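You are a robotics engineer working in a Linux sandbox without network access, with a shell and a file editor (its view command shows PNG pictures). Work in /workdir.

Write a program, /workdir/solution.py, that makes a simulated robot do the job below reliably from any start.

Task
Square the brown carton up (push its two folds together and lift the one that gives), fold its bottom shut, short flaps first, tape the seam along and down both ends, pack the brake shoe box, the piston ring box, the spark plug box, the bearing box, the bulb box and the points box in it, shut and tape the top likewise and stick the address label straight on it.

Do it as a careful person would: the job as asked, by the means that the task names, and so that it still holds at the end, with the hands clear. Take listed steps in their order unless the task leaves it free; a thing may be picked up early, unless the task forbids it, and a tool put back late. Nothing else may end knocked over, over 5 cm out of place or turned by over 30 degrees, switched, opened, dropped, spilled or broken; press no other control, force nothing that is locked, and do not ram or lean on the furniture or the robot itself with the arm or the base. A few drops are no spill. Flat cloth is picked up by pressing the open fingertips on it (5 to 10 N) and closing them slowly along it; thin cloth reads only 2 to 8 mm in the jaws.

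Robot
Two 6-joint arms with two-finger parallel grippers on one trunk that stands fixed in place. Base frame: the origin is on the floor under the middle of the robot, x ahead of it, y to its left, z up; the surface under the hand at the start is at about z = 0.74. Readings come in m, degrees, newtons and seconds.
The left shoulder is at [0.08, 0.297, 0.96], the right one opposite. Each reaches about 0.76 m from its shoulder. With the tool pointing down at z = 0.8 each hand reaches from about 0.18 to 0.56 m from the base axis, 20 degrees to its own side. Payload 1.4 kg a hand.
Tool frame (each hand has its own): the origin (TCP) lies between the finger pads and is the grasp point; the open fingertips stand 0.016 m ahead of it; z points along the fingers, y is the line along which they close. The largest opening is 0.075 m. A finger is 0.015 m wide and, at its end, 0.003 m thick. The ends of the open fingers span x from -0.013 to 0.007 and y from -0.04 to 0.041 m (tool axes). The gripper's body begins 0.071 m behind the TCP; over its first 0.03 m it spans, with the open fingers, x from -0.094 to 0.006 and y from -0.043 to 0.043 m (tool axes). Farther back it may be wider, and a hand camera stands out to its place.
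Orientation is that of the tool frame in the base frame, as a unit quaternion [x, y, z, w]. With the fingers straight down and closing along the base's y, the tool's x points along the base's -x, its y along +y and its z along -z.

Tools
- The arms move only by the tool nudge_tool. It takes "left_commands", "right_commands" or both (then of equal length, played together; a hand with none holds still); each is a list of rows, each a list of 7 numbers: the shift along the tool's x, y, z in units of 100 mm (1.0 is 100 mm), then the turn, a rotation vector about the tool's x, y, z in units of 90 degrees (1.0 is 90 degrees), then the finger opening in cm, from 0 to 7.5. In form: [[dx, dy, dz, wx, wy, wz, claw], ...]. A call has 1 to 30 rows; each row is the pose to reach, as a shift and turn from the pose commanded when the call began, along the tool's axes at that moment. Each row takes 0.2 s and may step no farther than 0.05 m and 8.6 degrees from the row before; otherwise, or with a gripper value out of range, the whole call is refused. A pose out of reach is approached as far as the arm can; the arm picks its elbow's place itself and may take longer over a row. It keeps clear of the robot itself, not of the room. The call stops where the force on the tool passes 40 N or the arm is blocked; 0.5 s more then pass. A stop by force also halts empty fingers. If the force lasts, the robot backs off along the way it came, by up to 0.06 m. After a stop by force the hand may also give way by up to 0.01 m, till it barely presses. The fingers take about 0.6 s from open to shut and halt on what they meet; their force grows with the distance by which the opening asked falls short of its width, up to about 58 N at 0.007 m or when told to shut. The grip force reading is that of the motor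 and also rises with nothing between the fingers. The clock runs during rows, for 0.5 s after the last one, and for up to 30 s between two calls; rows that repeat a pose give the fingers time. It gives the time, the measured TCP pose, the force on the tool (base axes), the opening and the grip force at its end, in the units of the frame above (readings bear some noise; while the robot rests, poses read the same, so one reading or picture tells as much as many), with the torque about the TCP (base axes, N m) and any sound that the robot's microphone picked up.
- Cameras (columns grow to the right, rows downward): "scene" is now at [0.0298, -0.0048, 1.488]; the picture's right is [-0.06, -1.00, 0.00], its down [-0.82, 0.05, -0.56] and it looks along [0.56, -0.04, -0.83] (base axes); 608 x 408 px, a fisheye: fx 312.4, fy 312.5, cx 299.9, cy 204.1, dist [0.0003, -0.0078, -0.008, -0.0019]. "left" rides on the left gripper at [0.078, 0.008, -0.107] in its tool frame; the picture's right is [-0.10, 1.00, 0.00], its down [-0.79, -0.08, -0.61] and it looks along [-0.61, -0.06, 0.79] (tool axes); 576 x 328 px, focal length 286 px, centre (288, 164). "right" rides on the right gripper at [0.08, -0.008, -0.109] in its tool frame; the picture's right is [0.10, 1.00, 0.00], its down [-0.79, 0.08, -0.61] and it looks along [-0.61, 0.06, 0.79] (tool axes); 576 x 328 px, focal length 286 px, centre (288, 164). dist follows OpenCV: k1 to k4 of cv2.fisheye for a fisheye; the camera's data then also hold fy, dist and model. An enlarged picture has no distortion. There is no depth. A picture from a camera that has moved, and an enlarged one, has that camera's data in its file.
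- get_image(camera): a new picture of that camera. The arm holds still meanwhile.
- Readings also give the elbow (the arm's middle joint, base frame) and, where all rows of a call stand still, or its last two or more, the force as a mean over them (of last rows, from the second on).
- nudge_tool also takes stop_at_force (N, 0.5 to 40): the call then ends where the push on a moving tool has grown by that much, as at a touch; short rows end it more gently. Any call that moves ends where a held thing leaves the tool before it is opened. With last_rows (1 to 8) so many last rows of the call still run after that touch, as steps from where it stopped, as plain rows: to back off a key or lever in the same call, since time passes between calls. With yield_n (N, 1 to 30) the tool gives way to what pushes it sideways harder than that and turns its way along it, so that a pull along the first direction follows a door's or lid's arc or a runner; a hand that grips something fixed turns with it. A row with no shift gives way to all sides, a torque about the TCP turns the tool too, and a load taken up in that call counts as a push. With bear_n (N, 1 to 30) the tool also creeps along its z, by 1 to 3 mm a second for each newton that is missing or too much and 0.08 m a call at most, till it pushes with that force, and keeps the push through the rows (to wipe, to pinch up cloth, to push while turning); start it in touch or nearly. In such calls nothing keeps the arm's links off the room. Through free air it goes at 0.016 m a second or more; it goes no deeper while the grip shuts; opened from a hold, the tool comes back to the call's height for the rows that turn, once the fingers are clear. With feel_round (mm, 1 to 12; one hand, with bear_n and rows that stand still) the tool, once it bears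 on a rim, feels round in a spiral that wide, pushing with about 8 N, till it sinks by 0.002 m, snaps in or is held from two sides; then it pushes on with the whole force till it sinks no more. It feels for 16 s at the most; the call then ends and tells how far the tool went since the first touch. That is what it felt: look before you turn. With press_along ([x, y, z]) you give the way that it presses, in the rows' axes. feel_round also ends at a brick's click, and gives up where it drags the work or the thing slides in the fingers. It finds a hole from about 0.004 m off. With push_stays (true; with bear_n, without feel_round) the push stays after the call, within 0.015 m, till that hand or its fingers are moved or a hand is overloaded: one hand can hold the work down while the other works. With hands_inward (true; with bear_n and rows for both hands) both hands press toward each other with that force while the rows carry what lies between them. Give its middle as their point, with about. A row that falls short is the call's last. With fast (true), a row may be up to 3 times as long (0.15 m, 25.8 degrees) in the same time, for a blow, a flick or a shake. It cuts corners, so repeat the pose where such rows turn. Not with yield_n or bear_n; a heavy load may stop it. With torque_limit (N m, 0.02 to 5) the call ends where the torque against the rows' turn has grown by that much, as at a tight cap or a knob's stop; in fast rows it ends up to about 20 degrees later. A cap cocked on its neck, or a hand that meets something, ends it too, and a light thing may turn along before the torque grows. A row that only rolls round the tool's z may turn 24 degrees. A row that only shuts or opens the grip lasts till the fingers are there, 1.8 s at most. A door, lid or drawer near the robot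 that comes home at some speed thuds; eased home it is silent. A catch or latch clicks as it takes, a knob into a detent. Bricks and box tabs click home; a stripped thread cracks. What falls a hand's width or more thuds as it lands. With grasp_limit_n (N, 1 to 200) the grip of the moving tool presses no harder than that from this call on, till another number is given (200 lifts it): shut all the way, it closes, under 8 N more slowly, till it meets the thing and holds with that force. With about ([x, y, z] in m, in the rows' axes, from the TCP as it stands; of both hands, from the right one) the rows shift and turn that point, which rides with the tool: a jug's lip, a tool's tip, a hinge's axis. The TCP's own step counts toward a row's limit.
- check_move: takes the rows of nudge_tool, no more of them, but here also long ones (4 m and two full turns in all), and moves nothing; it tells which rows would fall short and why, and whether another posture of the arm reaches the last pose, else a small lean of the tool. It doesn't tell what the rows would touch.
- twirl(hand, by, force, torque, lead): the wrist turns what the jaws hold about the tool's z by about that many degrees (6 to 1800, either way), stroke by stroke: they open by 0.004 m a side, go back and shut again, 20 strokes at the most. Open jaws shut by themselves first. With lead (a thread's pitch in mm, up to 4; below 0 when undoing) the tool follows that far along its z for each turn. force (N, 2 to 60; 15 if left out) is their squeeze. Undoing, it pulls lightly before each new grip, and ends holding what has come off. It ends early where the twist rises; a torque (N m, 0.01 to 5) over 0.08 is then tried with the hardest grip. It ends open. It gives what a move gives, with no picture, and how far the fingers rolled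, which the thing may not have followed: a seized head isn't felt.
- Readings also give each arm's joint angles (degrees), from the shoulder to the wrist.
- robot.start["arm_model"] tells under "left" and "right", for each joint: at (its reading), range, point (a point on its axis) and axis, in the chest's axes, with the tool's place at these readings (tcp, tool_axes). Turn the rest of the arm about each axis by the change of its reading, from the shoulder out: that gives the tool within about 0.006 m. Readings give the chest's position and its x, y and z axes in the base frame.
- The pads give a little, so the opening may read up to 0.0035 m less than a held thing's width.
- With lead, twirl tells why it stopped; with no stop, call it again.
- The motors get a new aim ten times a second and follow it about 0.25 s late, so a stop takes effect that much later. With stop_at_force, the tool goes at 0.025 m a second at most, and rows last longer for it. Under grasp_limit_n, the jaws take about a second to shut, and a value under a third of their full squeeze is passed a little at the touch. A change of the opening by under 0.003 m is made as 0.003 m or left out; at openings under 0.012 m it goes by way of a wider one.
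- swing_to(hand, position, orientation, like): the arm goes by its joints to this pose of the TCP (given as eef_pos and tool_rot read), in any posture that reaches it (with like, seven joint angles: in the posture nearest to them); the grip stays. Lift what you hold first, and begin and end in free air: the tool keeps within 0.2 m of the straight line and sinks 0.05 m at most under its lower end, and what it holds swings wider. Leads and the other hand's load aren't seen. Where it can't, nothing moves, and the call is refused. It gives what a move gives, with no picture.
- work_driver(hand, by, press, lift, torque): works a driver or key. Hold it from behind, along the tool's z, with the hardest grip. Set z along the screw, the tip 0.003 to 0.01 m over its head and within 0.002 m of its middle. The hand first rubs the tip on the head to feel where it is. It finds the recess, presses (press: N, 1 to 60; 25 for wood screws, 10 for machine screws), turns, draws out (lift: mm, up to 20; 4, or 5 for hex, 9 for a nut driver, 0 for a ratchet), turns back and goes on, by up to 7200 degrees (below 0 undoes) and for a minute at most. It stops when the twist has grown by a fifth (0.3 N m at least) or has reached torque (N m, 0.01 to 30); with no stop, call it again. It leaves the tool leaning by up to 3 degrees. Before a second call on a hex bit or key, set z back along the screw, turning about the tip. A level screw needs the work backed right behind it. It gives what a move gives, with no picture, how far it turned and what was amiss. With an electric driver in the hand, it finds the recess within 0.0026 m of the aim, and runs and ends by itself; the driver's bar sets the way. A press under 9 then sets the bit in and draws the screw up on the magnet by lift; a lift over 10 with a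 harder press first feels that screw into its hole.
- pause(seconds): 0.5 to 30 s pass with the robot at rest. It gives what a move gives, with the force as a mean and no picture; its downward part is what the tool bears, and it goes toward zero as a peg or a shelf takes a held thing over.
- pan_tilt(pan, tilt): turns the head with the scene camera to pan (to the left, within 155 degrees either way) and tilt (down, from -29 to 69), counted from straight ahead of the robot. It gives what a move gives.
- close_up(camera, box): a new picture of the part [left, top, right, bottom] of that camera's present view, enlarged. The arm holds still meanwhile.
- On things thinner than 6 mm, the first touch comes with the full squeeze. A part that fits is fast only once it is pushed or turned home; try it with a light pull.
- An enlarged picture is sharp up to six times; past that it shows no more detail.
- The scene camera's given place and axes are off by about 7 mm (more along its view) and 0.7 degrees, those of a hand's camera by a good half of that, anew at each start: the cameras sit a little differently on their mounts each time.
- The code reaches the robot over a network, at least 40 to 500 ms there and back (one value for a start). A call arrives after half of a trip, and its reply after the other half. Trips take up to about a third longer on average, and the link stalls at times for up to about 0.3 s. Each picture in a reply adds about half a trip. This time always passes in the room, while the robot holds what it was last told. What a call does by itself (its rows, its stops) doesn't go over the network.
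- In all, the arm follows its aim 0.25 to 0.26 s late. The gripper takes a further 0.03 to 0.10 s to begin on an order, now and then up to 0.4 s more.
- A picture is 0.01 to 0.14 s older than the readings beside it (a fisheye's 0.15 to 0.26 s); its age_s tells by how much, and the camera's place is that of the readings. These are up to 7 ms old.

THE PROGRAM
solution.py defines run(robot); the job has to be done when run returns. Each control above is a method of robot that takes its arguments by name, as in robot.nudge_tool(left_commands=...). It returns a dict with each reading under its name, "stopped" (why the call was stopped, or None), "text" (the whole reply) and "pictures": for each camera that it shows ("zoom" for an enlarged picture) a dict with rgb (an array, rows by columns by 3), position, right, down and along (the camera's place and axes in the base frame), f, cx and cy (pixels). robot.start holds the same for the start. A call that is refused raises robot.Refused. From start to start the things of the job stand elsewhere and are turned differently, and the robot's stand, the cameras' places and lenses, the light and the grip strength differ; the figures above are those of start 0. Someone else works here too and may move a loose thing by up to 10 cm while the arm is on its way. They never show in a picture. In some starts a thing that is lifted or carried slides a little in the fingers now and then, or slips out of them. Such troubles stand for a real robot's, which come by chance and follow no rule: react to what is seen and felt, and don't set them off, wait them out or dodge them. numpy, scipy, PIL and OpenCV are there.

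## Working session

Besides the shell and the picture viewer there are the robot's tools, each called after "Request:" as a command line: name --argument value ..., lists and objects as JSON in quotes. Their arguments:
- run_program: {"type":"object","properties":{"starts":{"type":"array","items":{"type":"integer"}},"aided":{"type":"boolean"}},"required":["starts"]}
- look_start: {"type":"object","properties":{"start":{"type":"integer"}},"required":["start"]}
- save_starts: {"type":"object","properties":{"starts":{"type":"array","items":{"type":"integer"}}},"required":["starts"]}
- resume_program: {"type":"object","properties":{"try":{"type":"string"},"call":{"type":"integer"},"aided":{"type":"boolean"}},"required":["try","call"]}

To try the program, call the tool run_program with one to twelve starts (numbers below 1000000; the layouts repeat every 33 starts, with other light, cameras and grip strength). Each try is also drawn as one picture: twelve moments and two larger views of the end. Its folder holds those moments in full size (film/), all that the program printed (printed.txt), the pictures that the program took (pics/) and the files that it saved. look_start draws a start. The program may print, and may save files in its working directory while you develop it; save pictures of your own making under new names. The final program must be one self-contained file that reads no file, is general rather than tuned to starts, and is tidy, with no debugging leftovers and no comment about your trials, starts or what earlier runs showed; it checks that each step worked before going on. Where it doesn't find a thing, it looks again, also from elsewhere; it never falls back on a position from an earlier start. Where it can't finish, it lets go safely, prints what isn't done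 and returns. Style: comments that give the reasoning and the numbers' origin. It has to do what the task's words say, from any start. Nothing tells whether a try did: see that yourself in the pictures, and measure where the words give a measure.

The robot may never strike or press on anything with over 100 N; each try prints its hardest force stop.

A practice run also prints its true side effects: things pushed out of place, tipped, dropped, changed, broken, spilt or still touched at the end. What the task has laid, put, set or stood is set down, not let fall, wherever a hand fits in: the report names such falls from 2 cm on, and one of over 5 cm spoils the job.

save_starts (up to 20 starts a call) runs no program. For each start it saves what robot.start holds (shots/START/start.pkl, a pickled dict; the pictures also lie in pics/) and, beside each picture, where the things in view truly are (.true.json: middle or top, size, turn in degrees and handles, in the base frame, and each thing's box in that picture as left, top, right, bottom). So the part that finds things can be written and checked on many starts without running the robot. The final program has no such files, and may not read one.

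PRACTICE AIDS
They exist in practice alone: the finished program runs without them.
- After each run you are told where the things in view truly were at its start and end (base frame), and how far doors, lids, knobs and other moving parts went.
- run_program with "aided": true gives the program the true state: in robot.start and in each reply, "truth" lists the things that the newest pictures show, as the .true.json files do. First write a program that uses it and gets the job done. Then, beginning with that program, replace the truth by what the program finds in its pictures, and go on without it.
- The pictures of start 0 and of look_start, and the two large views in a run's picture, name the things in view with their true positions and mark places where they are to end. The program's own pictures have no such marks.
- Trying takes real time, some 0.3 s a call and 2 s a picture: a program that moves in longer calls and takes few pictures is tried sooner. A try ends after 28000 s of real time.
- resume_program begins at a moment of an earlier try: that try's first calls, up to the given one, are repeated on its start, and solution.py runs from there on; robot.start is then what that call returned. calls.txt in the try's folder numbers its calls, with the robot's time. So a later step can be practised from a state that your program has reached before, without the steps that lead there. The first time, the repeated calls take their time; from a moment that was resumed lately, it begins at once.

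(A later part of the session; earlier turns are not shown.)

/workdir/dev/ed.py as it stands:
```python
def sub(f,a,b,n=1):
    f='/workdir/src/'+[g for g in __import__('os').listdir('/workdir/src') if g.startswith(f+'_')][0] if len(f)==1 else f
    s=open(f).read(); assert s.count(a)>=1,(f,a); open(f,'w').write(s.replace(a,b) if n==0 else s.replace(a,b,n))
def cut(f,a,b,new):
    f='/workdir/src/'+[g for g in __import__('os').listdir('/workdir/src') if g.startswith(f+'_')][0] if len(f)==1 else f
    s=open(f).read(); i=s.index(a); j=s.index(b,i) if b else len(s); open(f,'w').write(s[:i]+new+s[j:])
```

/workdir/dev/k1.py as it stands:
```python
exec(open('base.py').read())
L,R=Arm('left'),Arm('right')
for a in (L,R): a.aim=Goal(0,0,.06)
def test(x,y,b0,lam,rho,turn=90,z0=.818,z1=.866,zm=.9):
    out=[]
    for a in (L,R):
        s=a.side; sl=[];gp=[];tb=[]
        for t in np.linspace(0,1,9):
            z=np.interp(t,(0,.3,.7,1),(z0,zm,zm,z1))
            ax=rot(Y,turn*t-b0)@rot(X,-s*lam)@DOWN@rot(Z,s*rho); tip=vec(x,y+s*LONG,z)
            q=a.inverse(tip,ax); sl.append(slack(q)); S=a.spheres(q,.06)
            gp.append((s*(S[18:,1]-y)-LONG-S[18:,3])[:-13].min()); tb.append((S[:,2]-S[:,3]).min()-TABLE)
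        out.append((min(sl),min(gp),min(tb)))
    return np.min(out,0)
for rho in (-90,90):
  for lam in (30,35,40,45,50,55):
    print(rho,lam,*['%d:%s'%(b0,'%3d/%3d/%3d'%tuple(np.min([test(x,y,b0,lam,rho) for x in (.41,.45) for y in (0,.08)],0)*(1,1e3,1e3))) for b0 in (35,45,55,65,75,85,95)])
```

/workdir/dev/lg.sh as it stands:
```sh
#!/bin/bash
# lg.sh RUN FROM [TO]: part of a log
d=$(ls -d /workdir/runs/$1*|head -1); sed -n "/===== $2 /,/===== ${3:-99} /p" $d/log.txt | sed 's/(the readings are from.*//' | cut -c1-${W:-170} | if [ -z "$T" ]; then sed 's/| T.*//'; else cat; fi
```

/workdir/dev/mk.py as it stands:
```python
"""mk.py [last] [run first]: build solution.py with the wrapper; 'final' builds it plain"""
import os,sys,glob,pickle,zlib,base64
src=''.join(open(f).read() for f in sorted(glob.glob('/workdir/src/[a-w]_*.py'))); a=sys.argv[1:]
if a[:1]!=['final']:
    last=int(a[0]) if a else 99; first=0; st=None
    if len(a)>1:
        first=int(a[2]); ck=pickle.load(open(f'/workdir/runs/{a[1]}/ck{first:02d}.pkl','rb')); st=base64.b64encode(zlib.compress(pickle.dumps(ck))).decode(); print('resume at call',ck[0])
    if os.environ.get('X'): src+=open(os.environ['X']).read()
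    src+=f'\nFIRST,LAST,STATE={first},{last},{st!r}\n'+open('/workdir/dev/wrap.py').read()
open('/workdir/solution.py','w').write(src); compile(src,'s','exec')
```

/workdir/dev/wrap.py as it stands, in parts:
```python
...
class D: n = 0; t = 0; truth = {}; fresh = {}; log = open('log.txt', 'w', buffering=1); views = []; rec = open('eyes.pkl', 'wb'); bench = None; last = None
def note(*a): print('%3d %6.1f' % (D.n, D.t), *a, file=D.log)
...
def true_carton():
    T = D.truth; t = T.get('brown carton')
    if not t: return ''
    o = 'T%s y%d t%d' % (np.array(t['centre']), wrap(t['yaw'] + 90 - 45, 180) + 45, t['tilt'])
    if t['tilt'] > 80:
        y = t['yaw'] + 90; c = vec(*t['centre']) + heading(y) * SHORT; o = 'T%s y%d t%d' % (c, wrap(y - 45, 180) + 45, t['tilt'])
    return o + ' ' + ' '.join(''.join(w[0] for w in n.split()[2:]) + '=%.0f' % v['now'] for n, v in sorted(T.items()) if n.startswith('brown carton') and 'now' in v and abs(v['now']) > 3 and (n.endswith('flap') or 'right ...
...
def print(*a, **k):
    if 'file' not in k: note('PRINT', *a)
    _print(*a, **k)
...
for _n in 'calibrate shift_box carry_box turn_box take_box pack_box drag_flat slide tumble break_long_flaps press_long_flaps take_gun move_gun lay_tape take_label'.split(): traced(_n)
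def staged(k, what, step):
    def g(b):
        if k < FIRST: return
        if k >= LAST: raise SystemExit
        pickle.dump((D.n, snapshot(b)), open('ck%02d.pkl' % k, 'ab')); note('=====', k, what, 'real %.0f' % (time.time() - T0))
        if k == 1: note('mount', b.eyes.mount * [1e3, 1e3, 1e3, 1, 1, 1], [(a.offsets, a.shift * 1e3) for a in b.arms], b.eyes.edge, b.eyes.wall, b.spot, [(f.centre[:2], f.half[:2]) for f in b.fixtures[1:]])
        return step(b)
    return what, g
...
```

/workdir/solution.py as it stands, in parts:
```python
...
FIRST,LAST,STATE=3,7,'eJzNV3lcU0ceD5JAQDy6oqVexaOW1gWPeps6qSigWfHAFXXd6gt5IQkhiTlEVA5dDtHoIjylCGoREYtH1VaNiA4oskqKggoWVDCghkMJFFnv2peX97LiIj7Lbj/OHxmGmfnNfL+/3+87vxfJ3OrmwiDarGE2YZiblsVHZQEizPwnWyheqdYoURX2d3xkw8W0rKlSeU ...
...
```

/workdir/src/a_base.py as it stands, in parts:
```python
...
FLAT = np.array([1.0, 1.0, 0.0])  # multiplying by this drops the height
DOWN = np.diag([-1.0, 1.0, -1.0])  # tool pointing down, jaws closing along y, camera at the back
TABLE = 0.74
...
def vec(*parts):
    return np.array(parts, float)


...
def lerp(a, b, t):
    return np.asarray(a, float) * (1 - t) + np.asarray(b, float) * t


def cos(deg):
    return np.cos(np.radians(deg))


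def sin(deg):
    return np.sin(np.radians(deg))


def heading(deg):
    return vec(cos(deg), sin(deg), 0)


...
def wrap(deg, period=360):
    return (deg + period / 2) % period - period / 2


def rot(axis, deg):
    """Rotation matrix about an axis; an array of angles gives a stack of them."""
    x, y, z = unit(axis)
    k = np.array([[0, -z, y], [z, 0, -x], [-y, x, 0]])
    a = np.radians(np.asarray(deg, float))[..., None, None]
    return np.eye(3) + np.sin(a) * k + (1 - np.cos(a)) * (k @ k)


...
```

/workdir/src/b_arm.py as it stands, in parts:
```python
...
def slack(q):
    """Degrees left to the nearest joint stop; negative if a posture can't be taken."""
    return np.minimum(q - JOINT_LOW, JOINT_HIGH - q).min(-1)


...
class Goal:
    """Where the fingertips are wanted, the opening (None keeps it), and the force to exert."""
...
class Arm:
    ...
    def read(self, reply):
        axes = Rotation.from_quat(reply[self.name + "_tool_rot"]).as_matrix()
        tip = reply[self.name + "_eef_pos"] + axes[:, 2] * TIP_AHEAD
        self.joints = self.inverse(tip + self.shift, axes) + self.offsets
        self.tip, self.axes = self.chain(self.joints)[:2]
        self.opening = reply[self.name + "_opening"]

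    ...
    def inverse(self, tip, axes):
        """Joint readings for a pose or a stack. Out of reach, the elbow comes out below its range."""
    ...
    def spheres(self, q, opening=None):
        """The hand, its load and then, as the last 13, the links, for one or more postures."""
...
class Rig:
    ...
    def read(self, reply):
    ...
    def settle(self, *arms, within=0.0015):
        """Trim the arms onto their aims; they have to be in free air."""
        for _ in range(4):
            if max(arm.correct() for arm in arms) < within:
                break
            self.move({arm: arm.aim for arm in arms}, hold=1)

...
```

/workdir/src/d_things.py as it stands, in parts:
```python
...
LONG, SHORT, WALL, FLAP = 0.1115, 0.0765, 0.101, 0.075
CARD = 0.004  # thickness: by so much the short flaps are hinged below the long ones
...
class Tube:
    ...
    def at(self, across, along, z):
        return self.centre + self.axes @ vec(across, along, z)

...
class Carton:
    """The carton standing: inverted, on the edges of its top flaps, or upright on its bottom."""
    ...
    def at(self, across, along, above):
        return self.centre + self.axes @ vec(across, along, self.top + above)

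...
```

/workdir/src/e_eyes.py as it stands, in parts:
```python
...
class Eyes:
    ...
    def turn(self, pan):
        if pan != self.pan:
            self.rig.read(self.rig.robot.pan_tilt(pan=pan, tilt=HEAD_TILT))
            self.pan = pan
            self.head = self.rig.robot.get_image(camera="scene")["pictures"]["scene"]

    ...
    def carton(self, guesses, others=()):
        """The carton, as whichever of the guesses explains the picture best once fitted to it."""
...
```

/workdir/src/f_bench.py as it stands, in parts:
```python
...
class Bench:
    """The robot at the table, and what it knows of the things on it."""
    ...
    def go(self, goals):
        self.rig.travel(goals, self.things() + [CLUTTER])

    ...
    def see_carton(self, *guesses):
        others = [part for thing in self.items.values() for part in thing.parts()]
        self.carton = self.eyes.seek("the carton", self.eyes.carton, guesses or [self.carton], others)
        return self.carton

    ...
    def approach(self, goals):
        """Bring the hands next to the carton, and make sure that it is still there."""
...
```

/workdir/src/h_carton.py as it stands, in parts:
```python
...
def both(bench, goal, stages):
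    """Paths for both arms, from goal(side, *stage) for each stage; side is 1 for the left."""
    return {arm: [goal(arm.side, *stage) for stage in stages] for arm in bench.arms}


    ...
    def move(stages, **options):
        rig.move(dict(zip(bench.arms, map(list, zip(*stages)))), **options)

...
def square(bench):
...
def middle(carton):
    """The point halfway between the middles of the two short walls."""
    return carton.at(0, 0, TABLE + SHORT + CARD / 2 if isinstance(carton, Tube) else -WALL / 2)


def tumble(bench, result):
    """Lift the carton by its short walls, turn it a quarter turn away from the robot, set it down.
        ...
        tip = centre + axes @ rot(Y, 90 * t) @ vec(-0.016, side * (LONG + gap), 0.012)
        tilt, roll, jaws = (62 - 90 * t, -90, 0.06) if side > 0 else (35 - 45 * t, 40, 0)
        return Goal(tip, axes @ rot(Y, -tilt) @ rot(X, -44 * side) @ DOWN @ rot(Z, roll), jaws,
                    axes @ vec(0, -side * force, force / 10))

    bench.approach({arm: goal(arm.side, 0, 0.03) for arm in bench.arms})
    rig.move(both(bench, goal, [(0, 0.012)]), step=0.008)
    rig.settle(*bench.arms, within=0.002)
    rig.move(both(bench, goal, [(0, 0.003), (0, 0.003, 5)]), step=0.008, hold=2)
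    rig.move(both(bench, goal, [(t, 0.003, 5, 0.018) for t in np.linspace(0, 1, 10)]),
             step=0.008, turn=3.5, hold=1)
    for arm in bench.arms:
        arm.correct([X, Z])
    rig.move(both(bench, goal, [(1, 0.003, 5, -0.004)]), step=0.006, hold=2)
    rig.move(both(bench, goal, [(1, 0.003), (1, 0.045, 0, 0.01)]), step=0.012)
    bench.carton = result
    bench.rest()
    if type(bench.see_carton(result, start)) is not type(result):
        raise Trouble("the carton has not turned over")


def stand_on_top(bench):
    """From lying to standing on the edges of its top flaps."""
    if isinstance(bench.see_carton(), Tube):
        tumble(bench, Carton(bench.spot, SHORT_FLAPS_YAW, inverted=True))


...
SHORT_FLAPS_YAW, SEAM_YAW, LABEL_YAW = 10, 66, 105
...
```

View /workdir/runs/062_start0/film.png

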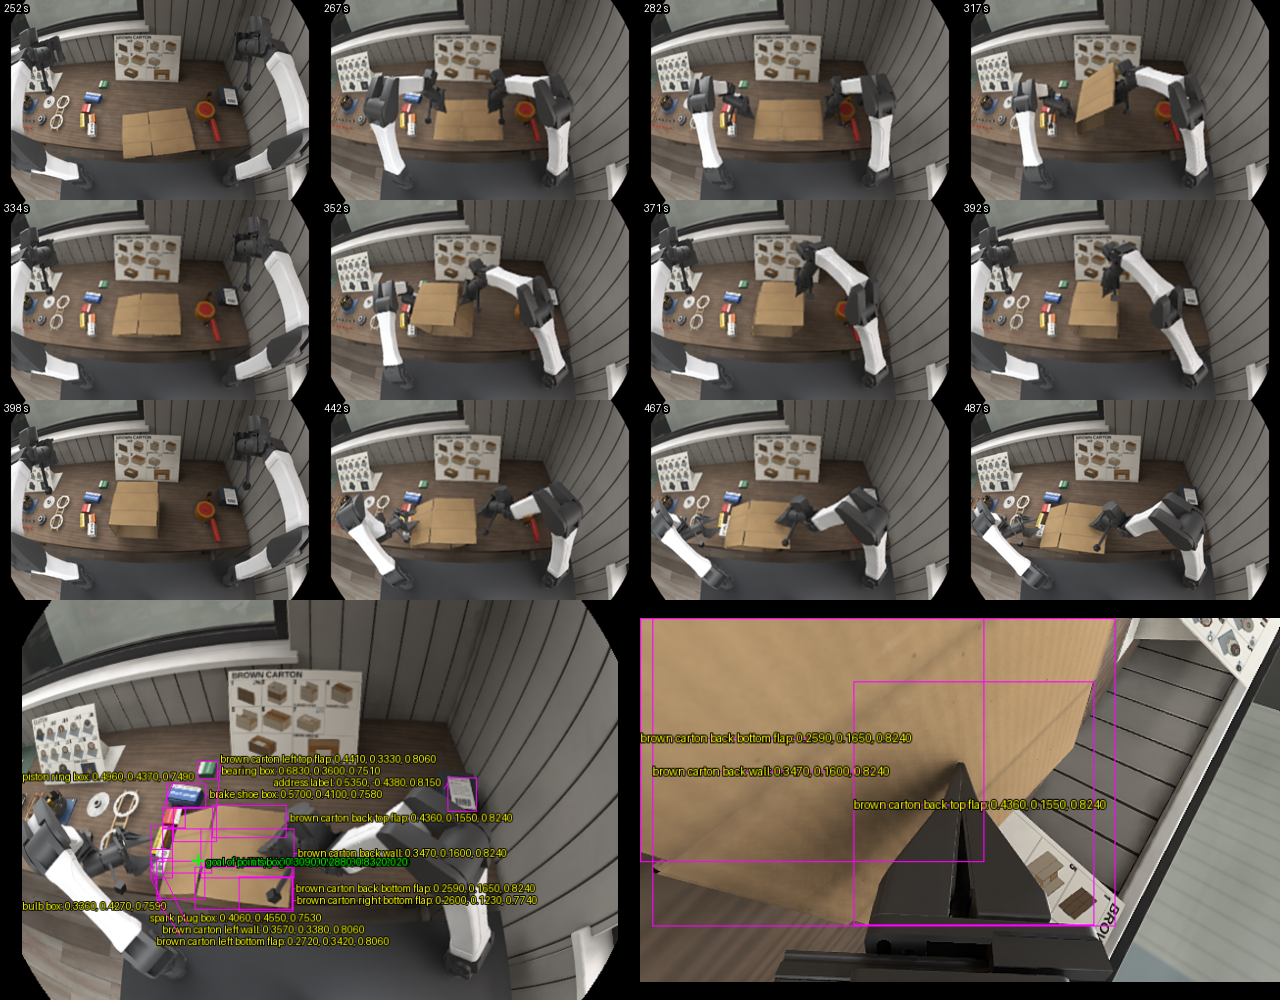

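```bash
cd /workdir/dev; cat > x2.py <<'E'
def look(bench, tag=''):
    bench.rig.read(bench.rig.robot.get_image(camera='scene')); T=D.fresh
    note('   ',tag,true_carton(),*['%s=%s'%(n[13:],v['centre']) for n,v in T.items() if n.endswith(('left wall','right wall'))], D.last and '')
def x_test(bench):
    rig, start = bench.rig, bench.see_carton(); result=Carton(bench.spot, SHORT_FLAPS_YAW, inverted=True)
    heights = middle(start)[2] - TABLE, middle(result)[2] - TABLE
    def goal(side, t, gap, force=0, lift=0.0):
        axes = rot(Z, lerp(start.yaw, result.yaw, t))
        centre = lerp(start.centre, result.centre, t) + Z * (TABLE + lift + heading(90 * t)[:2] @ heights)
        tip = centre + axes @ rot(Y, 90 * t) @ vec(-0.016, side * (LONG + gap), 0.012)
        tilt, roll, jaws = (62 - 90 * t, -90, 0.06) if side > 0 else (35 - 45 * t, 40, 0)
        return Goal(tip, axes @ rot(Y, -tilt) @ rot(X, -44 * side) @ DOWN @ rot(Z, roll), jaws,
                    axes @ vec(0, -side * force, force / 10))
    bench.approach({arm: goal(arm.side, 0, 0.03) for arm in bench.arms})
    rig.move(both(bench, goal, [(0, 0.012)]), step=0.008)
    rig.settle(*bench.arms, within=0.002)
    F=8
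    rig.move(both(bench, goal, [(0, 0.003), (0, 0.003, F)]), step=0.008, hold=2); look(bench,'pinch')
    for t in np.linspace(0,1,10):
        rig.move(both(bench, goal, [(t, 0.003, F, 0.018)]),step=0.008, turn=3.5); note('f',D.last['left_wrist_force'],D.last['right_wrist_force']); look(bench,'%.2f'%t)
    raise SystemExit
STEPS=STEPS[:3]+(('test',x_test),)
E
X=x2.py python mk.py 7 061_start0 3
```

```text
resume at call 294
```

Request:
resume_program --try "061_start0" --call 294 --aided true

```text
start 0: the program ran to its end; ended at 422 s after 30 calls; force stops 0; side effects: pk carton back is still touched; picture: runs/063_start0/film.png
truly, at the start (base frame, m): brown carton middle [0.344, 0.078, 0.742], turned -83.0 degrees; brake shoe box middle [0.569, 0.407, 0.758], turned 79.0 degrees; brown carton inside top [0.299, 0.073, 0.818], turned -83.0 degrees; piston ring box middle [0.601, 0.225, 0.749], turned -52.0 degrees; spark plug box middle [0.479, 0.257, 0.753], turned 71.0 degrees; bearing box middle [0.683, 0.36, 0.751], turned 177.0 degrees; bulb box middle [0.35, 0.361, 0.759], turned -169.0 degrees; points box middle [0.346, 0.254, 0.752], turned 110.0 degrees; address label middle [0.535, -0.438, 0.815], turned -96.0 degrees; brown carton back bottom flap middle [0.273, -0.081, 0.751], turned to 0.0 degrees (shut 90.0, open 0.0); brown carton back wall middle [0.361, -0.071, 0.751], turned to 178.0 degrees (shut 90.0, open 0.0); brown carton front bottom flap middle [0.255, 0.068, 0.742], turned to 0.0 degrees (shut 90.0, open 0.0); brown carton left bottom flap middle [0.255, 0.103, 0.748], turned to 0.0 degrees (shut 90.0, open 0.0); brown carton left wall middle [0.339, 0.113, 0.748], turned to 2.0 degrees (shut 90.0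, open 0.0); brown carton back top flap middle [0.449, -0.06, 0.751], turned to 0.0 degrees (shut 90.0, open 0.0); brown carton left top flap middle [0.424, 0.123, 0.748], turned to 0.0 degrees (shut 90.0, open 0.0)
truly, at the end (base frame, m): brown carton middle [0.416, 0.126, 0.742], turned -84.0 degrees; brake shoe box middle [0.57, 0.41, 0.758], turned 79.0 degrees; piston ring box middle [0.496, 0.437, 0.749], turned 0.0 degrees; spark plug box middle [0.407, 0.437, 0.753], turned 16.0 degrees; bearing box middle [0.683, 0.36, 0.751], turned 177.0 degrees; bulb box middle [0.35, 0.361, 0.759], turned -169.0 degrees; points box middle [0.422, 0.377, 0.752], turned -164.0 degrees; brown carton back wall middle [0.42, 0.085, 0.89], turned to 105.8 degrees (shut 90.0, open 0.0); brown carton back bottom flap middle [0.332, 0.075, 0.89], turned to 0.2 degrees (shut 90.0, open 0.0); brown carton back top flap middle [0.509, 0.095, 0.89], turned to 0.1 degrees (shut 90.0, open 0.0); brown carton right wall middle [0.43, -0.006, 0.815], turned to 74.2 degrees (shut 90.0, open 0.0); brown carton left wall middle [0.406, 0.216, 0.816], turned to 74.2 degrees (shut 90.0, open 0.0); brown carton right top flap middle [0.515, 0.004, 0.815], turned to 0.0 degrees (shut 90.0, open 0.0); brown carton right bottom flap middle [0.346, -0.015, 0.815], turned to -0.1 degrees (shut 90.0, open 0.0); brown carton left bottom flap middle [0.321, 0.207, 0.816], turned to -0.0 degrees (shut 90.0, open 0.0); brown carton left top flap middle [0.49, 0.225, 0.816], turned to 0.6 degrees (shut 90.0, open 0.0)
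truly, parts that move: brown carton back bottom flap turns from 90 (shut) to 0 (open) degrees: 0 at the start, 0 to 0.2 on the way, 0.2 at the end; brown carton back wall turns from 90 (shut) to 0 (open) degrees: 178 at the start, 88.3 to 178 on the way, 105.8 at the end; brown carton front bottom flap turns from 90 (shut) to 0 (open) degrees: 0 at the start, 0 to 0 on the way, 0 at the end; brown carton left bottom flap turns from 90 (shut) to 0 (open) degrees: 0 at the start, 0 to 0 on the way, -0 at the end; brown carton left wall turns from 90 (shut) to 0 (open) degrees: 2 at the start, 2 to 91.7 on the way, 74.2 at the end; brown carton back top flap turns from 90 (shut) to 0 (open) degrees: 0 at the start, 0 to 0.1 on the way, 0.1 at the end; brown carton left top flap turns from 90 (shut) to 0 (open) degrees: 0 at the start, 0 to 0.7 on the way, 0.6 at the end; brown carton right wall turns from 90 (shut) to 0 (open) degrees: 91.7 at the start, 43.3 to 91.7 on the way, 74.2 at the end
calls 324 t 422.2 real 45
```

```bash
cd /workdir; W=200 dev/lg.sh 063 3 | head -44
```

```text
296  397.7 ===== 3 test real 3
297  397.7 carton Tube [ 0.44   0.101 -1.5   92.   ] T[0.446 0.103 0.742] y-1 t0 
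299  403.9      l [0.428 0.242 0.831] e[0 0 0] r1 o60.5 r [ 0.421 -0.04   0.832] e[0 0 1] r1 o0.0 
300  403.9 carton Tube [ 0.44   0.101 -1.5   92.   ] T[0.446 0.103 0.742] y-1 t0 rw=92
301  405.3      l [0.426 0.227 0.832] e[-1  2  2] r1 o60.5 r [ 0.415 -0.024  0.827] e[-6 -2 -4] r0 o0.0 
302  406.2      l [0.426 0.225 0.831] e[-1  0  0] r1 o60.5 r [ 0.422 -0.021  0.832] e[1 1 1] r1 o0.0 
303  408.2      l [0.428 0.218 0.833] e[1 3 2] r1 F8 o60.5 r [ 0.423 -0.014  0.831] e[ 2 -1  0] r1 F8 o0.0 
304  408.2     pinch T[0.446 0.101 0.742] y0 t0 rw=90 right wall=[0.445, -0.01, 0.819] left wall=[0.447, 0.214, 0.819] 
305  409.6      l [0.43  0.217 0.848] e[ 3  2 -1] r2 F8 o60.5 r [ 0.421 -0.015  0.84 ] e[ 0 -2 -9] r0 F8 o0.0 
305  409.6 f [1.5, 8.9, -3.2] [-0.5, -8.3, -2.3]
306  409.6     0.00 T[0.444 0.101 0.746] y-1 t2 rw=88 right wall=[0.443, -0.011, 0.827] left wall=[0.446, 0.213, 0.819] 
307  411.1      l [0.412 0.194 0.869] e[-12 -14  -3] r4 F8 o60.5 r [ 0.424 -0.01   0.876] e[ 2 11  4] r3 F8 o0.0 
307  411.1 f [-1.4, 2.3, -1.4] [-0.2, -3.1, -1.5]
308  411.1     0.11 T[0.43  0.139 0.775] y6 t17 rw=44 right wall=[0.446, -0.002, 0.875] left wall=[0.422, 0.21, 0.811] 
309  412.4      l [0.405 0.179 0.895] e[-16 -20   4] r6 F8 o60.5 r [ 0.415 -0.006  0.898] e[-10  23   6] r5 F8 o0.0 
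309  412.4 f [-0.7, 0.3, -2.0] [-1.4, 0.0, -4.0]
310  412.4     0.22 T[0.42  0.13  0.787] y8 t24 rw=43 right wall=[0.439, 0.001, 0.902] left wall=[0.409, 0.203, 0.813] 
311  413.7      l [0.404 0.169 0.915] e[-14 -23   7] r7 F8 o60.1 r [ 0.416 -0.012  0.92 ] e[-11  25  13] r6 F8 o0.0 
311  413.7 f [-0.9, 1.1, -0.9] [-4.1, -1.0, -1.2]
312  413.7     0.33 T[0.419 0.121 0.789] y9 t26 rw=49 right wall=[0.438, 0.002, 0.911] left wall=[0.406, 0.202, 0.816] 
313  415.1      l [0.402 0.159 0.929] e[-13 -24  10] r7 F8 o60.5 r [ 0.417 -0.018  0.936] e[-12  28  17] r6 F8 o0.0 
313  415.1 f [-2.4, -0.1, -1.5] [-6.1, 0.0, -0.9]
314  415.1     0.44 T[0.416 0.126 0.742] y6 t0 rw=75 right wall=[0.43, -0.005, 0.816] left wall=[0.406, 0.217, 0.817] 
315  416.7      l [0.404 0.153 0.941] e[ -9 -22  16] r6 F8 o60.5 r [ 0.419 -0.024  0.943] e[-13  28  17] r6 F8 o0.0 
315  416.7 f [-4.2, -1.5, 0.0] [-5.0, 0.3, -0.3]
316  416.7     0.56 T[0.416 0.126 0.742] y6 t0 rw=75 right wall=[0.43, -0.005, 0.816] left wall=[0.406, 0.217, 0.817] 
317  418.1      l [0.404 0.146 0.943] e[ -6 -22  16] r6 F8 o60.5 r [ 0.423 -0.031  0.944] e[-12  29  17] r6 F8 o0.0 
317  418.1 f [-3.3, -0.4, -1.1] [-7.1, -0.7, -1.0]
318  418.1     0.67 T[0.416 0.126 0.742] y6 t0 rw=75 right wall=[0.43, -0.005, 0.816] left wall=[0.406, 0.217, 0.817] 
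319  419.5      l [0.405 0.139 0.938] e[ -3 -21  15] r6 F8 o60.5 r [ 0.425 -0.038  0.94 ] e[-12  29  17] r5 F8 o0.0 
319  419.5 f [-4.8, -0.4, -0.2] [-6.9, -0.5, -0.6]
320  419.5     0.78 T[0.416 0.126 0.742] y6 t0 rw=75 right wall=[0.43, -0.005, 0.816] left wall=[0.406, 0.217, 0.817] 
321  420.8      l [0.404 0.133 0.928] e[ -1 -19  14] r5 F8 o60.5 r [ 0.428 -0.044  0.931] e[-12  30  17] r5 F8 o0.0 
321  420.8 f [-4.1, 0.1, 0.0] [-6.2, 0.3, -1.6]
322  420.8     0.89 T[0.416 0.126 0.742] y6 t0 rw=75 right wall=[0.43, -0.005, 0.816] left wall=[0.406, 0.217, 0.817] 
323  422.2      l [0.404 0.126 0.918] e[  2 -19  17] r6 F8 o60.5 r [ 0.431 -0.05   0.918] e[-11  30  18] r5 F8 o0.0 
323  422.2 f [-1.0, 0.8, -1.0] [-7.0, -0.7, -0.1]
324  422.2     1.00 T[0.416 0.126 0.742] y6 t0 rw=74 right wall=[0.43, -0.006, 0.815] left wall=[0.406, 0.216, 0.816] 
324  422.2 END real 45
```

```bash
cd /workdir/dev; cat > x2.py <<'E'
def look(bench, tag=''):
    bench.rig.read(bench.rig.robot.get_image(camera='scene')); T=D.fresh
    note('   ',tag,true_carton(),*['%s=%s'%(n[13:],v['centre']) for n,v in T.items() if n.endswith(('left wall','right wall'))], D.last and '')
def x_test(bench):
    rig = bench.rig; start=bench.see_carton()
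    for cfg in (((60,-90,62),(44,40,35)),((55,-90,62),(44,0,35)),((60,90,55),(50,60,35)),((50,-90,62),(36,40,35))):
        def goal(side, gap, force=0, lift=0.0):
            axes = start.axes; lam,roll,tilt=cfg[side<0]
            tip = middle(start) + lift*Z + axes @ vec(0, side * (LONG + gap), 0.025)
            return Goal(tip, axes @ rot(Y, -tilt) @ rot(X, -lam * side) @ DOWN @ rot(Z, roll), .06*(side>0), axes @ vec(0, -side * force, force / 10))
        bench.go({arm: goal(arm.side, 0.03) for arm in bench.arms})
        rig.move(both(bench, goal, [(0.014,)]), step=0.008)
        rig.settle(*bench.arms, within=0.002)
        F=5
        rig.move(both(bench, goal, [(0.003,), (0.003, F)]), step=0.008, hold=2); look(bench,'pinch %s'%(cfg,))
        rig.move(both(bench, goal, [(0.003, F, .018)]), step=0.006, hold=2); look(bench,'up')
        rig.move(both(bench, goal, [(0.003, F, -.004),(.003,),(.03,)]), step=0.008, hold=2); look(bench,'down')
        start=bench.see_carton()
    raise SystemExit
STEPS=STEPS[:3]+(('test',x_test),)
E
X=x2.py python mk.py 7 061_start0 3
```

```text
resume at call 294
```

Request:
resume_program --try "061_start0" --call 294 --aided true

```text
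start 0: the program ran to its end; ended at 459 s after 47 calls; force stops 0; side effects: none; picture: runs/064_start0/film.png
truly, at the start (base frame, m): brown carton middle [0.344, 0.078, 0.742], turned -83.0 degrees; brake shoe box middle [0.569, 0.407, 0.758], turned 79.0 degrees; brown carton inside top [0.299, 0.073, 0.818], turned -83.0 degrees; piston ring box middle [0.601, 0.225, 0.749], turned -52.0 degrees; spark plug box middle [0.479, 0.257, 0.753], turned 71.0 degrees; bearing box middle [0.683, 0.36, 0.751], turned 177.0 degrees; bulb box middle [0.35, 0.361, 0.759], turned -169.0 degrees; points box middle [0.346, 0.254, 0.752], turned 110.0 degrees; address label middle [0.535, -0.438, 0.815], turned -96.0 degrees; brown carton back bottom flap middle [0.273, -0.081, 0.751], turned to 0.0 degrees (shut 90.0, open 0.0); brown carton back wall middle [0.361, -0.071, 0.751], turned to 178.0 degrees (shut 90.0, open 0.0); brown carton front bottom flap middle [0.255, 0.068, 0.742], turned to 0.0 degrees (shut 90.0, open 0.0); brown carton left bottom flap middle [0.255, 0.103, 0.748], turned to 0.0 degrees (shut 90.0, open 0.0); brown carton left wall middle [0.339, 0.113, 0.748], turned to 2.0 degrees (shut 90.0, open 0.0); brown carton back top flap middle [0.449, -0.06, 0.751], turned to 0.0 degrees (shut 90.0, open 0.0); brown carton left top flap middle [0.424, 0.123, 0.748], turned to 0.0 degrees (shut 90.0, open 0.0)
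truly, at the end (base frame, m): brown carton middle [0.462, 0.088, 0.742], turned -84.0 degrees; brake shoe box middle [0.57, 0.41, 0.758], turned 79.0 degrees; piston ring box middle [0.496, 0.437, 0.749], turned 0.0 degrees; spark plug box middle [0.407, 0.437, 0.753], turned 16.0 degrees; bearing box middle [0.683, 0.36, 0.751], turned 177.0 degrees; bulb box middle [0.35, 0.361, 0.759], turned -169.0 degrees; points box middle [0.422, 0.377, 0.752], turned -164.0 degrees; brown carton left wall middle [0.451, 0.2, 0.819], turned to 90.1 degrees (shut 90.0, open 0.0); brown carton right wall middle [0.474, -0.023, 0.819], turned to 90.1 degrees (shut 90.0, open 0.0); brown carton right bottom flap middle [0.389, -0.031, 0.819], turned to -0.1 degrees (shut 90.0, open 0.0); brown carton left bottom flap middle [0.366, 0.191, 0.819], turned to -0.0 degrees (shut 90.0, open 0.0); brown carton left top flap middle [0.535, 0.208, 0.819], turned to 0.6 degrees (shut 90.0, open 0.0); brown carton right top flap middle [0.558, -0.014, 0.819], turned to 0.0 degrees (shut 90.0, open 0.0); brown carton back wall middle [0.462, 0.089, 0.895], turned to 89.9 degrees (shut 90.0, open 0.0); brown carton back bottom flap middle [0.374, 0.08, 0.895], turned to 0.0 degrees (shut 90.0, open 0.0); brown carton back top flap middle [0.551, 0.098, 0.895], turned to 0.0 degrees (shut 90.0, open 0.0)
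truly, parts that move: brown carton back bottom flap turns from 90 (shut) to 0 (open) degrees: 0 at the start, 0 to 0 on the way, 0 at the end; brown carton back wall turns from 90 (shut) to 0 (open) degrees: 178 at the start, 86.6 to 178 on the way, 89.9 at the end; brown carton front bottom flap turns from 90 (shut) to 0 (open) degrees: 0 at the start, 0 to 0.7 on the way, 0.7 at the end; brown carton left bottom flap turns from 90 (shut) to 0 (open) degrees: 0 at the start, 0 to 0 on the way, -0 at the end; brown carton left wall turns from 90 (shut) to 0 (open) degrees: 2 at the start, 2 to 93.4 on the way, 90.1 at the end; brown carton back top flap turns from 90 (shut) to 0 (open) degrees: 0 at the start, 0 to 0 on the way, 0 at the end; brown carton left top flap turns from 90 (shut) to 0 (open) degrees: 0 at the start, 0 to 0.7 on the way, 0.6 at the end; brown carton right wall turns from 90 (shut) to 0 (open) degrees: 91.7 at the start, 88.8 to 93.4 on the way, 90.1 at the end
calls 341 t 458.8 real 88
```

```bash
cd /workdir; W=200 dev/lg.sh 064 3 | grep -E "F5|pinch|up|down"
```

```text
301  406.7      l [0.443 0.218 0.844] e[0 2 0] r1 F5 o60.5 r [ 0.439 -0.016  0.845] e[ 2 -2  1] r0 F5 o0.0 
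302  406.7     pinch ((60, -90, 62), (44, 40, 35)) T[0.447 0.1   0.742] y-1 t0 rw=91 left wall=[0.449, 0.213, 0.819] right wall=[0.446, -0.011, 0.819] 
303  408.4      l [0.444 0.217 0.859] e[ 1  2 -2] r0 F5 o60.5 r [ 0.438 -0.016  0.852] e[  1  -2 -10] r1 F5 o0.0 
304  408.4     up T[0.446 0.099 0.752] y-1 t2 rw=93 left wall=[0.449, 0.212, 0.834] right wall=[0.444, -0.011, 0.825] 
306  411.3     down T[0.45  0.101 0.742] y0 t0 rw=90 right wall=[0.45, -0.011, 0.819] left wall=[0.45, 0.213, 0.819] 
313  419.4      l [0.444 0.212 0.845] e[0 1 2] r1 F5 o60.5 r [ 0.442 -0.019  0.843] e[-1 -1  0] r1 F5 o0.0 
314  419.4     pinch ((55, -90, 62), (44, 0, 35)) T[0.451 0.094 0.743] y1 t0 rw=90 right wall=[0.452, -0.017, 0.82] left wall=[0.45, 0.207, 0.82] 
315  421.1      l [0.445 0.211 0.863] e[1 0 2] r1 F5 o60.5 r [ 0.442 -0.019  0.85 ] e[ -2  -2 -11] r1 F5 o0.0 
316  421.1     up T[0.453 0.094 0.755] y0 t3 rw=93 right wall=[0.451, -0.018, 0.827] left wall=[0.452, 0.206, 0.838] 
318  424.1     down T[0.453 0.095 0.742] y1 t0 rw=90 right wall=[0.456, -0.017, 0.819] left wall=[0.451, 0.207, 0.819] 
324  436.4      l [0.447 0.208 0.845] e[1 2 2] r1 F5 o60.5 r [ 0.455 -0.026  0.846] e[ 4 -2  3] r1 F5 o0.0 
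325  436.4     pinch ((60, 90, 55), (50, 60, 35)) T[0.453 0.095 0.742] y1 t0 rw=90 left wall=[0.452, 0.204, 0.819] right wall=[0.468, -0.019, 0.819] 
326  438.2      l [0.443 0.207 0.857] e[-2  1 -5] r0 F5 o60.5 r [ 0.454 -0.027  0.853] e[ 4 -3 -8] r1 F5 o0.0 
327  438.2     up T[0.457 0.096 0.748] y5 t3 rw=91 left wall=[0.448, 0.205, 0.831] right wall=[0.468, -0.018, 0.82] 
329  441.1     down T[0.46  0.096 0.742] y4 t0 rw=89 right wall=[0.468, -0.017, 0.819] left wall=[0.451, 0.206, 0.819] 
335  454.1      l [0.447 0.205 0.844] e[0 2 1] r1 F5 o60.5 r [ 0.466 -0.027  0.848] e[ 3 -2  4] r0 F5 o0.0 
336  454.1     pinch ((50, -90, 62), (36, 40, 35)) T[0.462 0.088 0.742] y5 t0 rw=90 left wall=[0.453, 0.2, 0.819] right wall=[0.472, -0.022, 0.82] 
337  455.9      l [0.447 0.205 0.857] e[ 0  1 -5] r1 F5 o60.5 r [ 0.464 -0.028  0.854] e[ 0 -4 -8] r1 F5 o0.0 
338  455.9     up T[0.461 0.086 0.751] y4 t1 rw=92 left wall=[0.452, 0.199, 0.831] right wall=[0.469, -0.024, 0.825] 
340  458.8     down T[0.462 0.088 0.742] y6 t0 rw=90 left wall=[0.451, 0.2, 0.819] right wall=[0.474, -0.023, 0.819] 
```

```bash
cd /workdir/dev; cat > k2.py <<'E'
exec(open('k1.py').read().split('for rho in')[0])
def show(a,x,y,yaw,z,b,lam,rho,jaws):
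    s=a.side; A=rot(Z,yaw); c=vec(x,y,0); q=a.inverse(c+A@vec(0,s*LONG,z),A@rot(Y,-b)@rot(X,-s*lam)@DOWN@rot(Z,rho)); S=a.spheres(q,jaws)
    low=S[(S[:,2]-S[:,3]).argmin()]
    return '%s s%d w%d t%d'%(q.round().astype(int),slack(q),((s*((S[18:,:3]-c)@A[:,1])-LONG-S[18:,3])[:-13]).min()*1e3,(low[2]-low[3]-TABLE)*1e3)
for lam,rho in ((55,-90),(62,90)):
  print(lam,rho)
  for x,y in ((.42,.03),(.42,.1),(.47,.03),(.47,.12)):
    print(' start',x,y,*[show(L,x,y,0,.835,b,lam,rho,.06) for b in (50,62,70)],sep=' | ')
  for x,y,yaw,z in ((.42,.03,10,.883),(.47,.03,10,.883),(.44,.03,0,.835),(.40,.08,0,.81),(.44,.08,0,.81)):
    print(' end',x,y,z,*[show(L,x,y,yaw,z,b,lam,rho,.06) for b in (-15,-28,-40)],sep=' | ')
for lam,rho in ((48,0),(48,20),(44,40)):
  print('right',lam,rho)
  for x,y in ((.42,.03),(.47,.12)):
    print(' start',x,y,*[show(R,x,y,0,.835,b,lam,rho,0) for b in (20,35,50)],sep=' | ')
  for x,y,yaw,z in ((.42,.03,10,.883),(.47,.03,10,.883),(.44,.08,0,.81)):
    print(' end',x,y,z,*[show(R,x,y,yaw,z,b,lam,rho,0) for b in (5,-10,-25)],sep=' | ')
E
python k2.py
```

```text
55 -90
 start | 0.42 | 0.03 | [ -3  37 139 -44  33  86] s28 w26 t31 | [ -3  43 143 -65  32  87] s20 w26 t31 | [ -3  48 143 -79  32  88] s6 w26 t32
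 start | 0.42 | 0.1 | [-16  36 132 -17  25  66] s20 w26 t31 | [-16  40 138 -42  22  70] s18 w26 t31 | [-16  44 140 -60  20  74] s16 w26 t32
 start | 0.47 | 0.03 | [ -3  42 127 -36  33  87] s29 w26 t31 | [ -3  46 130 -56  33  88] s28 w26 t31 | [ -3  50 131 -69  33  88] s16 w26 t32
 start | 0.47 | 0.12 | [-17  43 117  -7  24  64] s20 w26 t31 | [-17  44 123 -30  21  68] s17 w26 t31 | [-17  48 126 -48  20  73] s15 w26 t32
 end | 0.42 | 0.03 | 0.883 | [ -3  29 117  38  34 103] s13 w26 t94 | [ -3  35 109  54  32 102] s14 w26 t86 | [ -3  42 101  69  31 100] s15 w26 t81
 end | 0.47 | 0.03 | 0.883 | [ -2  37 103  44  34 104] s12 w26 t94 | [ -3  44  93  61  32 102] s13 w26 t86 | [ -3  51  83  77  31 101] s9 w26 t81
 end | 0.44 | 0.03 | 0.835 | [-2 50 92 56 36 86] s29 w26 t46 | [-2 57 81 72 36 87] s13 w26 t38 | [-2 65 70 87 36 87] s-1 w26 t33
 end | 0.4 | 0.08 | 0.81 | [-10  51  99  57  39  74] s28 w26 t21 | [-10  57  90  71  41  76] s14 w26 t13 | [-10  63  82  84  42  79] s2 w26 t8
 end | 0.44 | 0.08 | 0.81 | [-9 57 86 64 38 75] s22 w26 t21 | [-9 64 75 79 40 77] s7 w26 t13 | [-9 71 64 93 41 80] s-6 w26 t8
62 90
 start | 0.42 | 0.03 | [  4  25 152 -51  31 -85] s21 w15 t66 | [  4  35 156 -76  32 -86] s9 w15 t61 | [  4  44 157 -93  32 -87] s-6 w15 t53
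 start | 0.42 | 0.1 | [ -11   22  145  -19   21 -110] s5 w15 t66 | [ -12   29  152  -47   18 -108] s8 w15 t61 | [ -12   37  155  -69   17 -104] s12 w15 t53
 start | 0.47 | 0.03 | [  3  30 140 -43  31 -86] s26 w15 t66 | [  3  37 144 -66  31 -87] s20 w15 t61 | [  4  43 145 -81  31 -88] s5 w15 t53
 start | 0.47 | 0.12 | [ -13   29  131   -7   20 -115] s1 w15 t66 | [ -13   33  139  -33   17 -112] s4 w15 t61 | [ -14   38  142  -54   16 -107] s8 w15 t53
 end | 0.42 | 0.03 | 0.883 | [  3  22 112  36  27 -62] s23 w15 t116 | [  2  31 100  53  25 -64] s20 w15 t115 | [  1  41  89  69  22 -67] s16 w15 t115
 end | 0.47 | 0.03 | 0.883 | [  2  32  97  42  27 -63] s23 w15 t116 | [  2  42  83  60  25 -65] s20 w15 t115 | [  1  52  69  79  22 -67] s7 w15 t115
 end | 0.44 | 0.03 | 0.835 | [  3  44  88  58  27 -85] s23 w15 t68 | [  2  55  72  77  27 -85] s8 w15 t67 | [  2  67  54  96  27 -86] s-9 w15 t67
 end | 0.4 | 0.08 | 0.81 | [  -5   44   97   62   30 -100] s16 w15 t43 | [ -5  53  84  78  30 -98] s7 w15 t42 | [ -4  63  71  92  31 -96] s-6 w15 t42
 end | 0.44 | 0.08 | 0.81 | [ -4  51  83  68  29 -99] s17 w15 t43 | [ -4  62  67  86  30 -97] s0 w15 t42 | [ -4  74  48 104  31 -96] s-17 w15 t42
right 48 0
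 start | 0.42 | 0.03 | [ 13  27 118   3  48  17] s43 w20 t90 | [ 14  22 131 -19  51  15] s41 w20 t89 | [ 16  22 142 -42  55  12] s30 w20 t71
 start | 0.47 | 0.12 | [23 40 98  4 53 27] s49 w20 t90 | [ 25  35 111 -16  59  24] s55 w20 t89 | [ 27  33 122 -37  64  19] s48 w20 t71
 end | 0.42 | 0.03 | 0.883 | [12 42 80 52 42  3] s34 w20 t140 | [12 56 57 75 42  3] s11 w20 t139 | [ 12  81  10 113  41   2] s-26 w20 t141
 end | 0.47 | 0.03 | 0.883 | [11 55 55 64 42  1] s22 w20 t140 | [ 11  78  -3 114  42   1] s-27 w20 t169 | [  11   82  -59 -178   42    1] s-92 w23 t169
 end | 0.44 | 0.08 | 0.81 | [18 43 96 17 46 25] s42 w20 t67 | [17 53 79 39 42 25] s37 w20 t66 | [16 67 58 62 38 24] s23 w20 t51
right 48 20
 start | 0.42 | 0.03 | [ 11  29 118   2  47  35] s42 w19 t92 | [ 12  25 131 -20  50  33] s42 w19 t90 | [ 14  24 141 -43  53  31] s31 w19 t87
 start | 0.47 | 0.12 | [22 41 99  3 53 46] s48 w19 t92 | [ 23  36 112 -18  58  42] s53 w19 t90 | [ 25  35 122 -38  63  38] s47 w19 t87
 end | 0.42 | 0.03 | 0.883 | [11 42 81 51 42 21] s35 w19 t139 | [11 55 60 74 42 21] s12 w19 t131 | [ 11  75  29 101  42  21] s-15 w19 t112
 end | 0.47 | 0.03 | 0.883 | [10 55 57 63 42 19] s23 w19 t139 | [ 10  79   4 107  42  19] s-21 w18 t169 | [ 10  83 -49 172  42  20] s-85 w17 t169
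 end | 0.44 | 0.08 | 0.81 | [17 44 98 16 46 43] s41 w19 t66 | [16 53 82 37 42 43] s37 w19 t58 | [15 65 62 60 38 42] s26 w19 t39
right 44 40
 start | 0.42 | 0.03 | [ 11  28 120   2  51  54] s46 w16 t91 | [ 12  24 132 -20  54  53] s40 w16 t92 | [ 14  25 143 -44  57  50] s30 w16 t90
 start | 0.47 | 0.12 | [ 22  40 101   4  56  65] s51 w16 t91 | [ 23  36 113 -17  62  62] s54 w16 t92 | [ 25  35 123 -38  67  57] s47 w16 t90
 end | 0.42 | 0.03 | 0.883 | [11 41 84 50 46 41] s35 w16 t138 | [10 53 64 72 46 41] s13 w16 t129 | [10 70 36 98 46 41] s-12 w16 t116
 end | 0.47 | 0.03 | 0.883 | [ 9 53 61 61 46 39] s25 w16 t138 | [ 9 79 13 99 46 39] s-12 w16 t132 | [ 10  82 -40 164  46  39] s-77 w15 t169
 end | 0.44 | 0.08 | 0.81 | [ 17  43 100  17  50  62] s45 w16 t65 | [16 52 84 39 45 62] s41 w16 t56 | [15 64 64 62 41 61] s24 w16 t43
```

```bash
cd /workdir/dev; cat > /tmp/e.py <<'E'
from ed import *
sub('h','''    return carton.at(0, 0, TABLE + SHORT + CARD / 2 if isinstance(carton, Tube) else -WALL / 2)
''','''    if isinstance(carton, Tube):
        return carton.at(0, -SHORT * cos(carton.rise), TABLE + SHORT + CARD / 2)
    return carton.at(0, 0, -WALL / 2)
''')
cut('h','''        centre = lerp(start.centre, result.centre, t) + Z''','''    bench.approach({arm: goal(arm.side, 0, 0.03) for arm in bench.arms})
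    rig.move(both(bench, goal, [(0, 0.012)])''','''        height = TABLE + lift + heights @ vec(cos(90 * t), sin(90 * t))  # of its lowest edge: lift
        centre = lerp(middle(start), middle(result), t) * FLAT + height * Z
        # Held high and near, the hands stay above the boxes, and its weight helps the turn.
        tip = centre + axes @ rot(Y, 90 * t) @ vec(-0.016, side * (LONG + gap), 0.01)
        tilt, lean, roll, jaws = (60 - 87 * t, 62, 90, 0.06) if side > 0 else (40 - 38 * t, -48, 20, 0)
        return Goal(tip, axes @ rot(Y, -tilt) @ rot(X, -lean) @ DOWN @ rot(Z, roll), jaws,
                    axes @ vec(0, -side * force, force / 10))

''')
sub('h','heights = middle(start)[2] - TABLE, middle(result)[2] - TABLE','heights = vec(middle(start)[2], middle(result)[2]) - TABLE')
sub('h','''    if isinstance(bench.see_carton(), Tube):
        tumble(bench, Carton(bench.spot, SHORT''','''    if isinstance(bench.see_carton(), Tube):
        square(bench)
        tumble(bench, Carton(bench.spot, SHORT''')
sub('h','[(0, 0.003), (0, 0.003, 5)]','[(0, 0.003), (0, 0.003, 6)]')
sub('h','(t, 0.003, 5, 0.018)','(t, 0.003, 6, 0.02)')
sub('h','(1, 0.003, 5, -0.004)','(1, 0.003, 6, -0.004)')
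sub('/workdir/dev/wrap.py','def staged(k','''if TRIES:
    _att=Bench.attempt
    Bench.attempt=lambda s,a,*x,**k:_att(s,a,*x,tries=TRIES)
def staged(k''')
sub('/workdir/dev/mk.py',"FIRST,LAST,STATE={first},{last},{st!r}","FIRST,LAST,TRIES,STATE={first},{last},{os.environ.get(\"TR\",0)},{st!r}")
E
PYTHONPATH=. python /tmp/e.py; TR=1 python mk.py 7 061_start0 3
```

```text
resume at call 294
```

Request:
resume_program --try "061_start0" --call 294 --aided true

```text
start 0: the program ran to its end; ended at 427 s after 19 calls; force stops 0; side effects: none; picture: runs/065_start0/film.png
truly, at the start (base frame, m): brown carton middle [0.344, 0.078, 0.742], turned -83.0 degrees; brake shoe box middle [0.569, 0.407, 0.758], turned 79.0 degrees; brown carton inside top [0.299, 0.073, 0.818], turned -83.0 degrees; piston ring box middle [0.601, 0.225, 0.749], turned -52.0 degrees; spark plug box middle [0.479, 0.257, 0.753], turned 71.0 degrees; bearing box middle [0.683, 0.36, 0.751], turned 177.0 degrees; bulb box middle [0.35, 0.361, 0.759], turned -169.0 degrees; points box middle [0.346, 0.254, 0.752], turned 110.0 degrees; address label middle [0.535, -0.438, 0.815], turned -96.0 degrees; brown carton back bottom flap middle [0.273, -0.081, 0.751], turned to 0.0 degrees (shut 90.0, open 0.0); brown carton back wall middle [0.361, -0.071, 0.751], turned to 178.0 degrees (shut 90.0, open 0.0); brown carton front bottom flap middle [0.255, 0.068, 0.742], turned to 0.0 degrees (shut 90.0, open 0.0); brown carton left bottom flap middle [0.255, 0.103, 0.748], turned to 0.0 degrees (shut 90.0, open 0.0); brown carton left wall middle [0.339, 0.113, 0.748], turned to 2.0 degrees (shut 90.0, open 0.0); brown carton back top flap middle [0.449, -0.06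, 0.751], turned to 0.0 degrees (shut 90.0, open 0.0); brown carton left top flap middle [0.424, 0.123, 0.748], turned to 0.0 degrees (shut 90.0, open 0.0)
truly, at the end (base frame, m): brown carton middle [0.417, 0.115, 0.742], turned -84.0 degrees; brake shoe box middle [0.57, 0.41, 0.758], turned 79.0 degrees; piston ring box middle [0.496, 0.437, 0.749], turned 0.0 degrees; spark plug box middle [0.407, 0.437, 0.753], turned 16.0 degrees; bearing box middle [0.683, 0.36, 0.751], turned 177.0 degrees; bulb box middle [0.35, 0.361, 0.759], turned -169.0 degrees; points box middle [0.422, 0.377, 0.752], turned -164.0 degrees; address label middle [0.535, -0.438, 0.815], turned -96.0 degrees; red tape gun middle [0.428, -0.282, 0.769], turned 6.0 degrees; brown carton left top flap middle [0.489, 0.237, 0.819], turned to 0.7 degrees (shut 90.0, open 0.0); brown carton back top flap middle [0.505, 0.129, 0.895], turned to 0.1 degrees (shut 90.0, open 0.0); brown carton left wall middle [0.404, 0.228, 0.819], turned to 91.7 degrees (shut 90.0, open 0.0); brown carton back wall middle [0.416, 0.119, 0.895], turned to 88.3 degrees (shut 90.0, open 0.0); label feeder middle [0.561, -0.441, 0.777], turned -96.0 degrees; brown carton left bottom flap middle [0.32, 0.219, 0.819], turned to -0.0 degrees (shut 90.0, open 0.0); brown carton back bottom flap middle [0.328, 0.109, 0.895], turned to 0.1 degrees (shut 90.0, open 0.0)
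truly, parts that move: brown carton back bottom flap turns from 90 (shut) to 0 (open) degrees: 0 at the start, 0 to 0.1 on the way, 0.1 at the end; brown carton back wall turns from 90 (shut) to 0 (open) degrees: 178 at the start, 85.9 to 178 on the way, 88.3 at the end; brown carton front bottom flap turns from 90 (shut) to 0 (open) degrees: 0 at the start, 0 to 0 on the way, 0 at the end; brown carton left bottom flap turns from 90 (shut) to 0 (open) degrees: 0 at the start, 0 to 0 on the way, -0 at the end; brown carton left wall turns from 90 (shut) to 0 (open) degrees: 2 at the start, 2 to 94.1 on the way, 91.7 at the end; brown carton back top flap turns from 90 (shut) to 0 (open) degrees: 0 at the start, 0 to 0.1 on the way, 0.1 at the end; brown carton left top flap turns from 90 (shut) to 0 (open) degrees: 0 at the start, 0 to 0.7 on the way, 0.7 at the end; brown carton right wall turns from 90 (shut) to 0 (open) degrees: 91.7 at the start, 73.3 to 94.1 on the way, 94.1 at the end
Stopped: the carton has not turned over. Not done: standing it on its top, folding the short bottom flaps, folding the long bottom flaps, taping the bottom, laying the carton down, standing it upright, packing the boxes, folding the short top flaps, folding the long top flaps, taping the top, sticking on the label, putting the tape gun back
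calls 313 t 427.0 real 40
```

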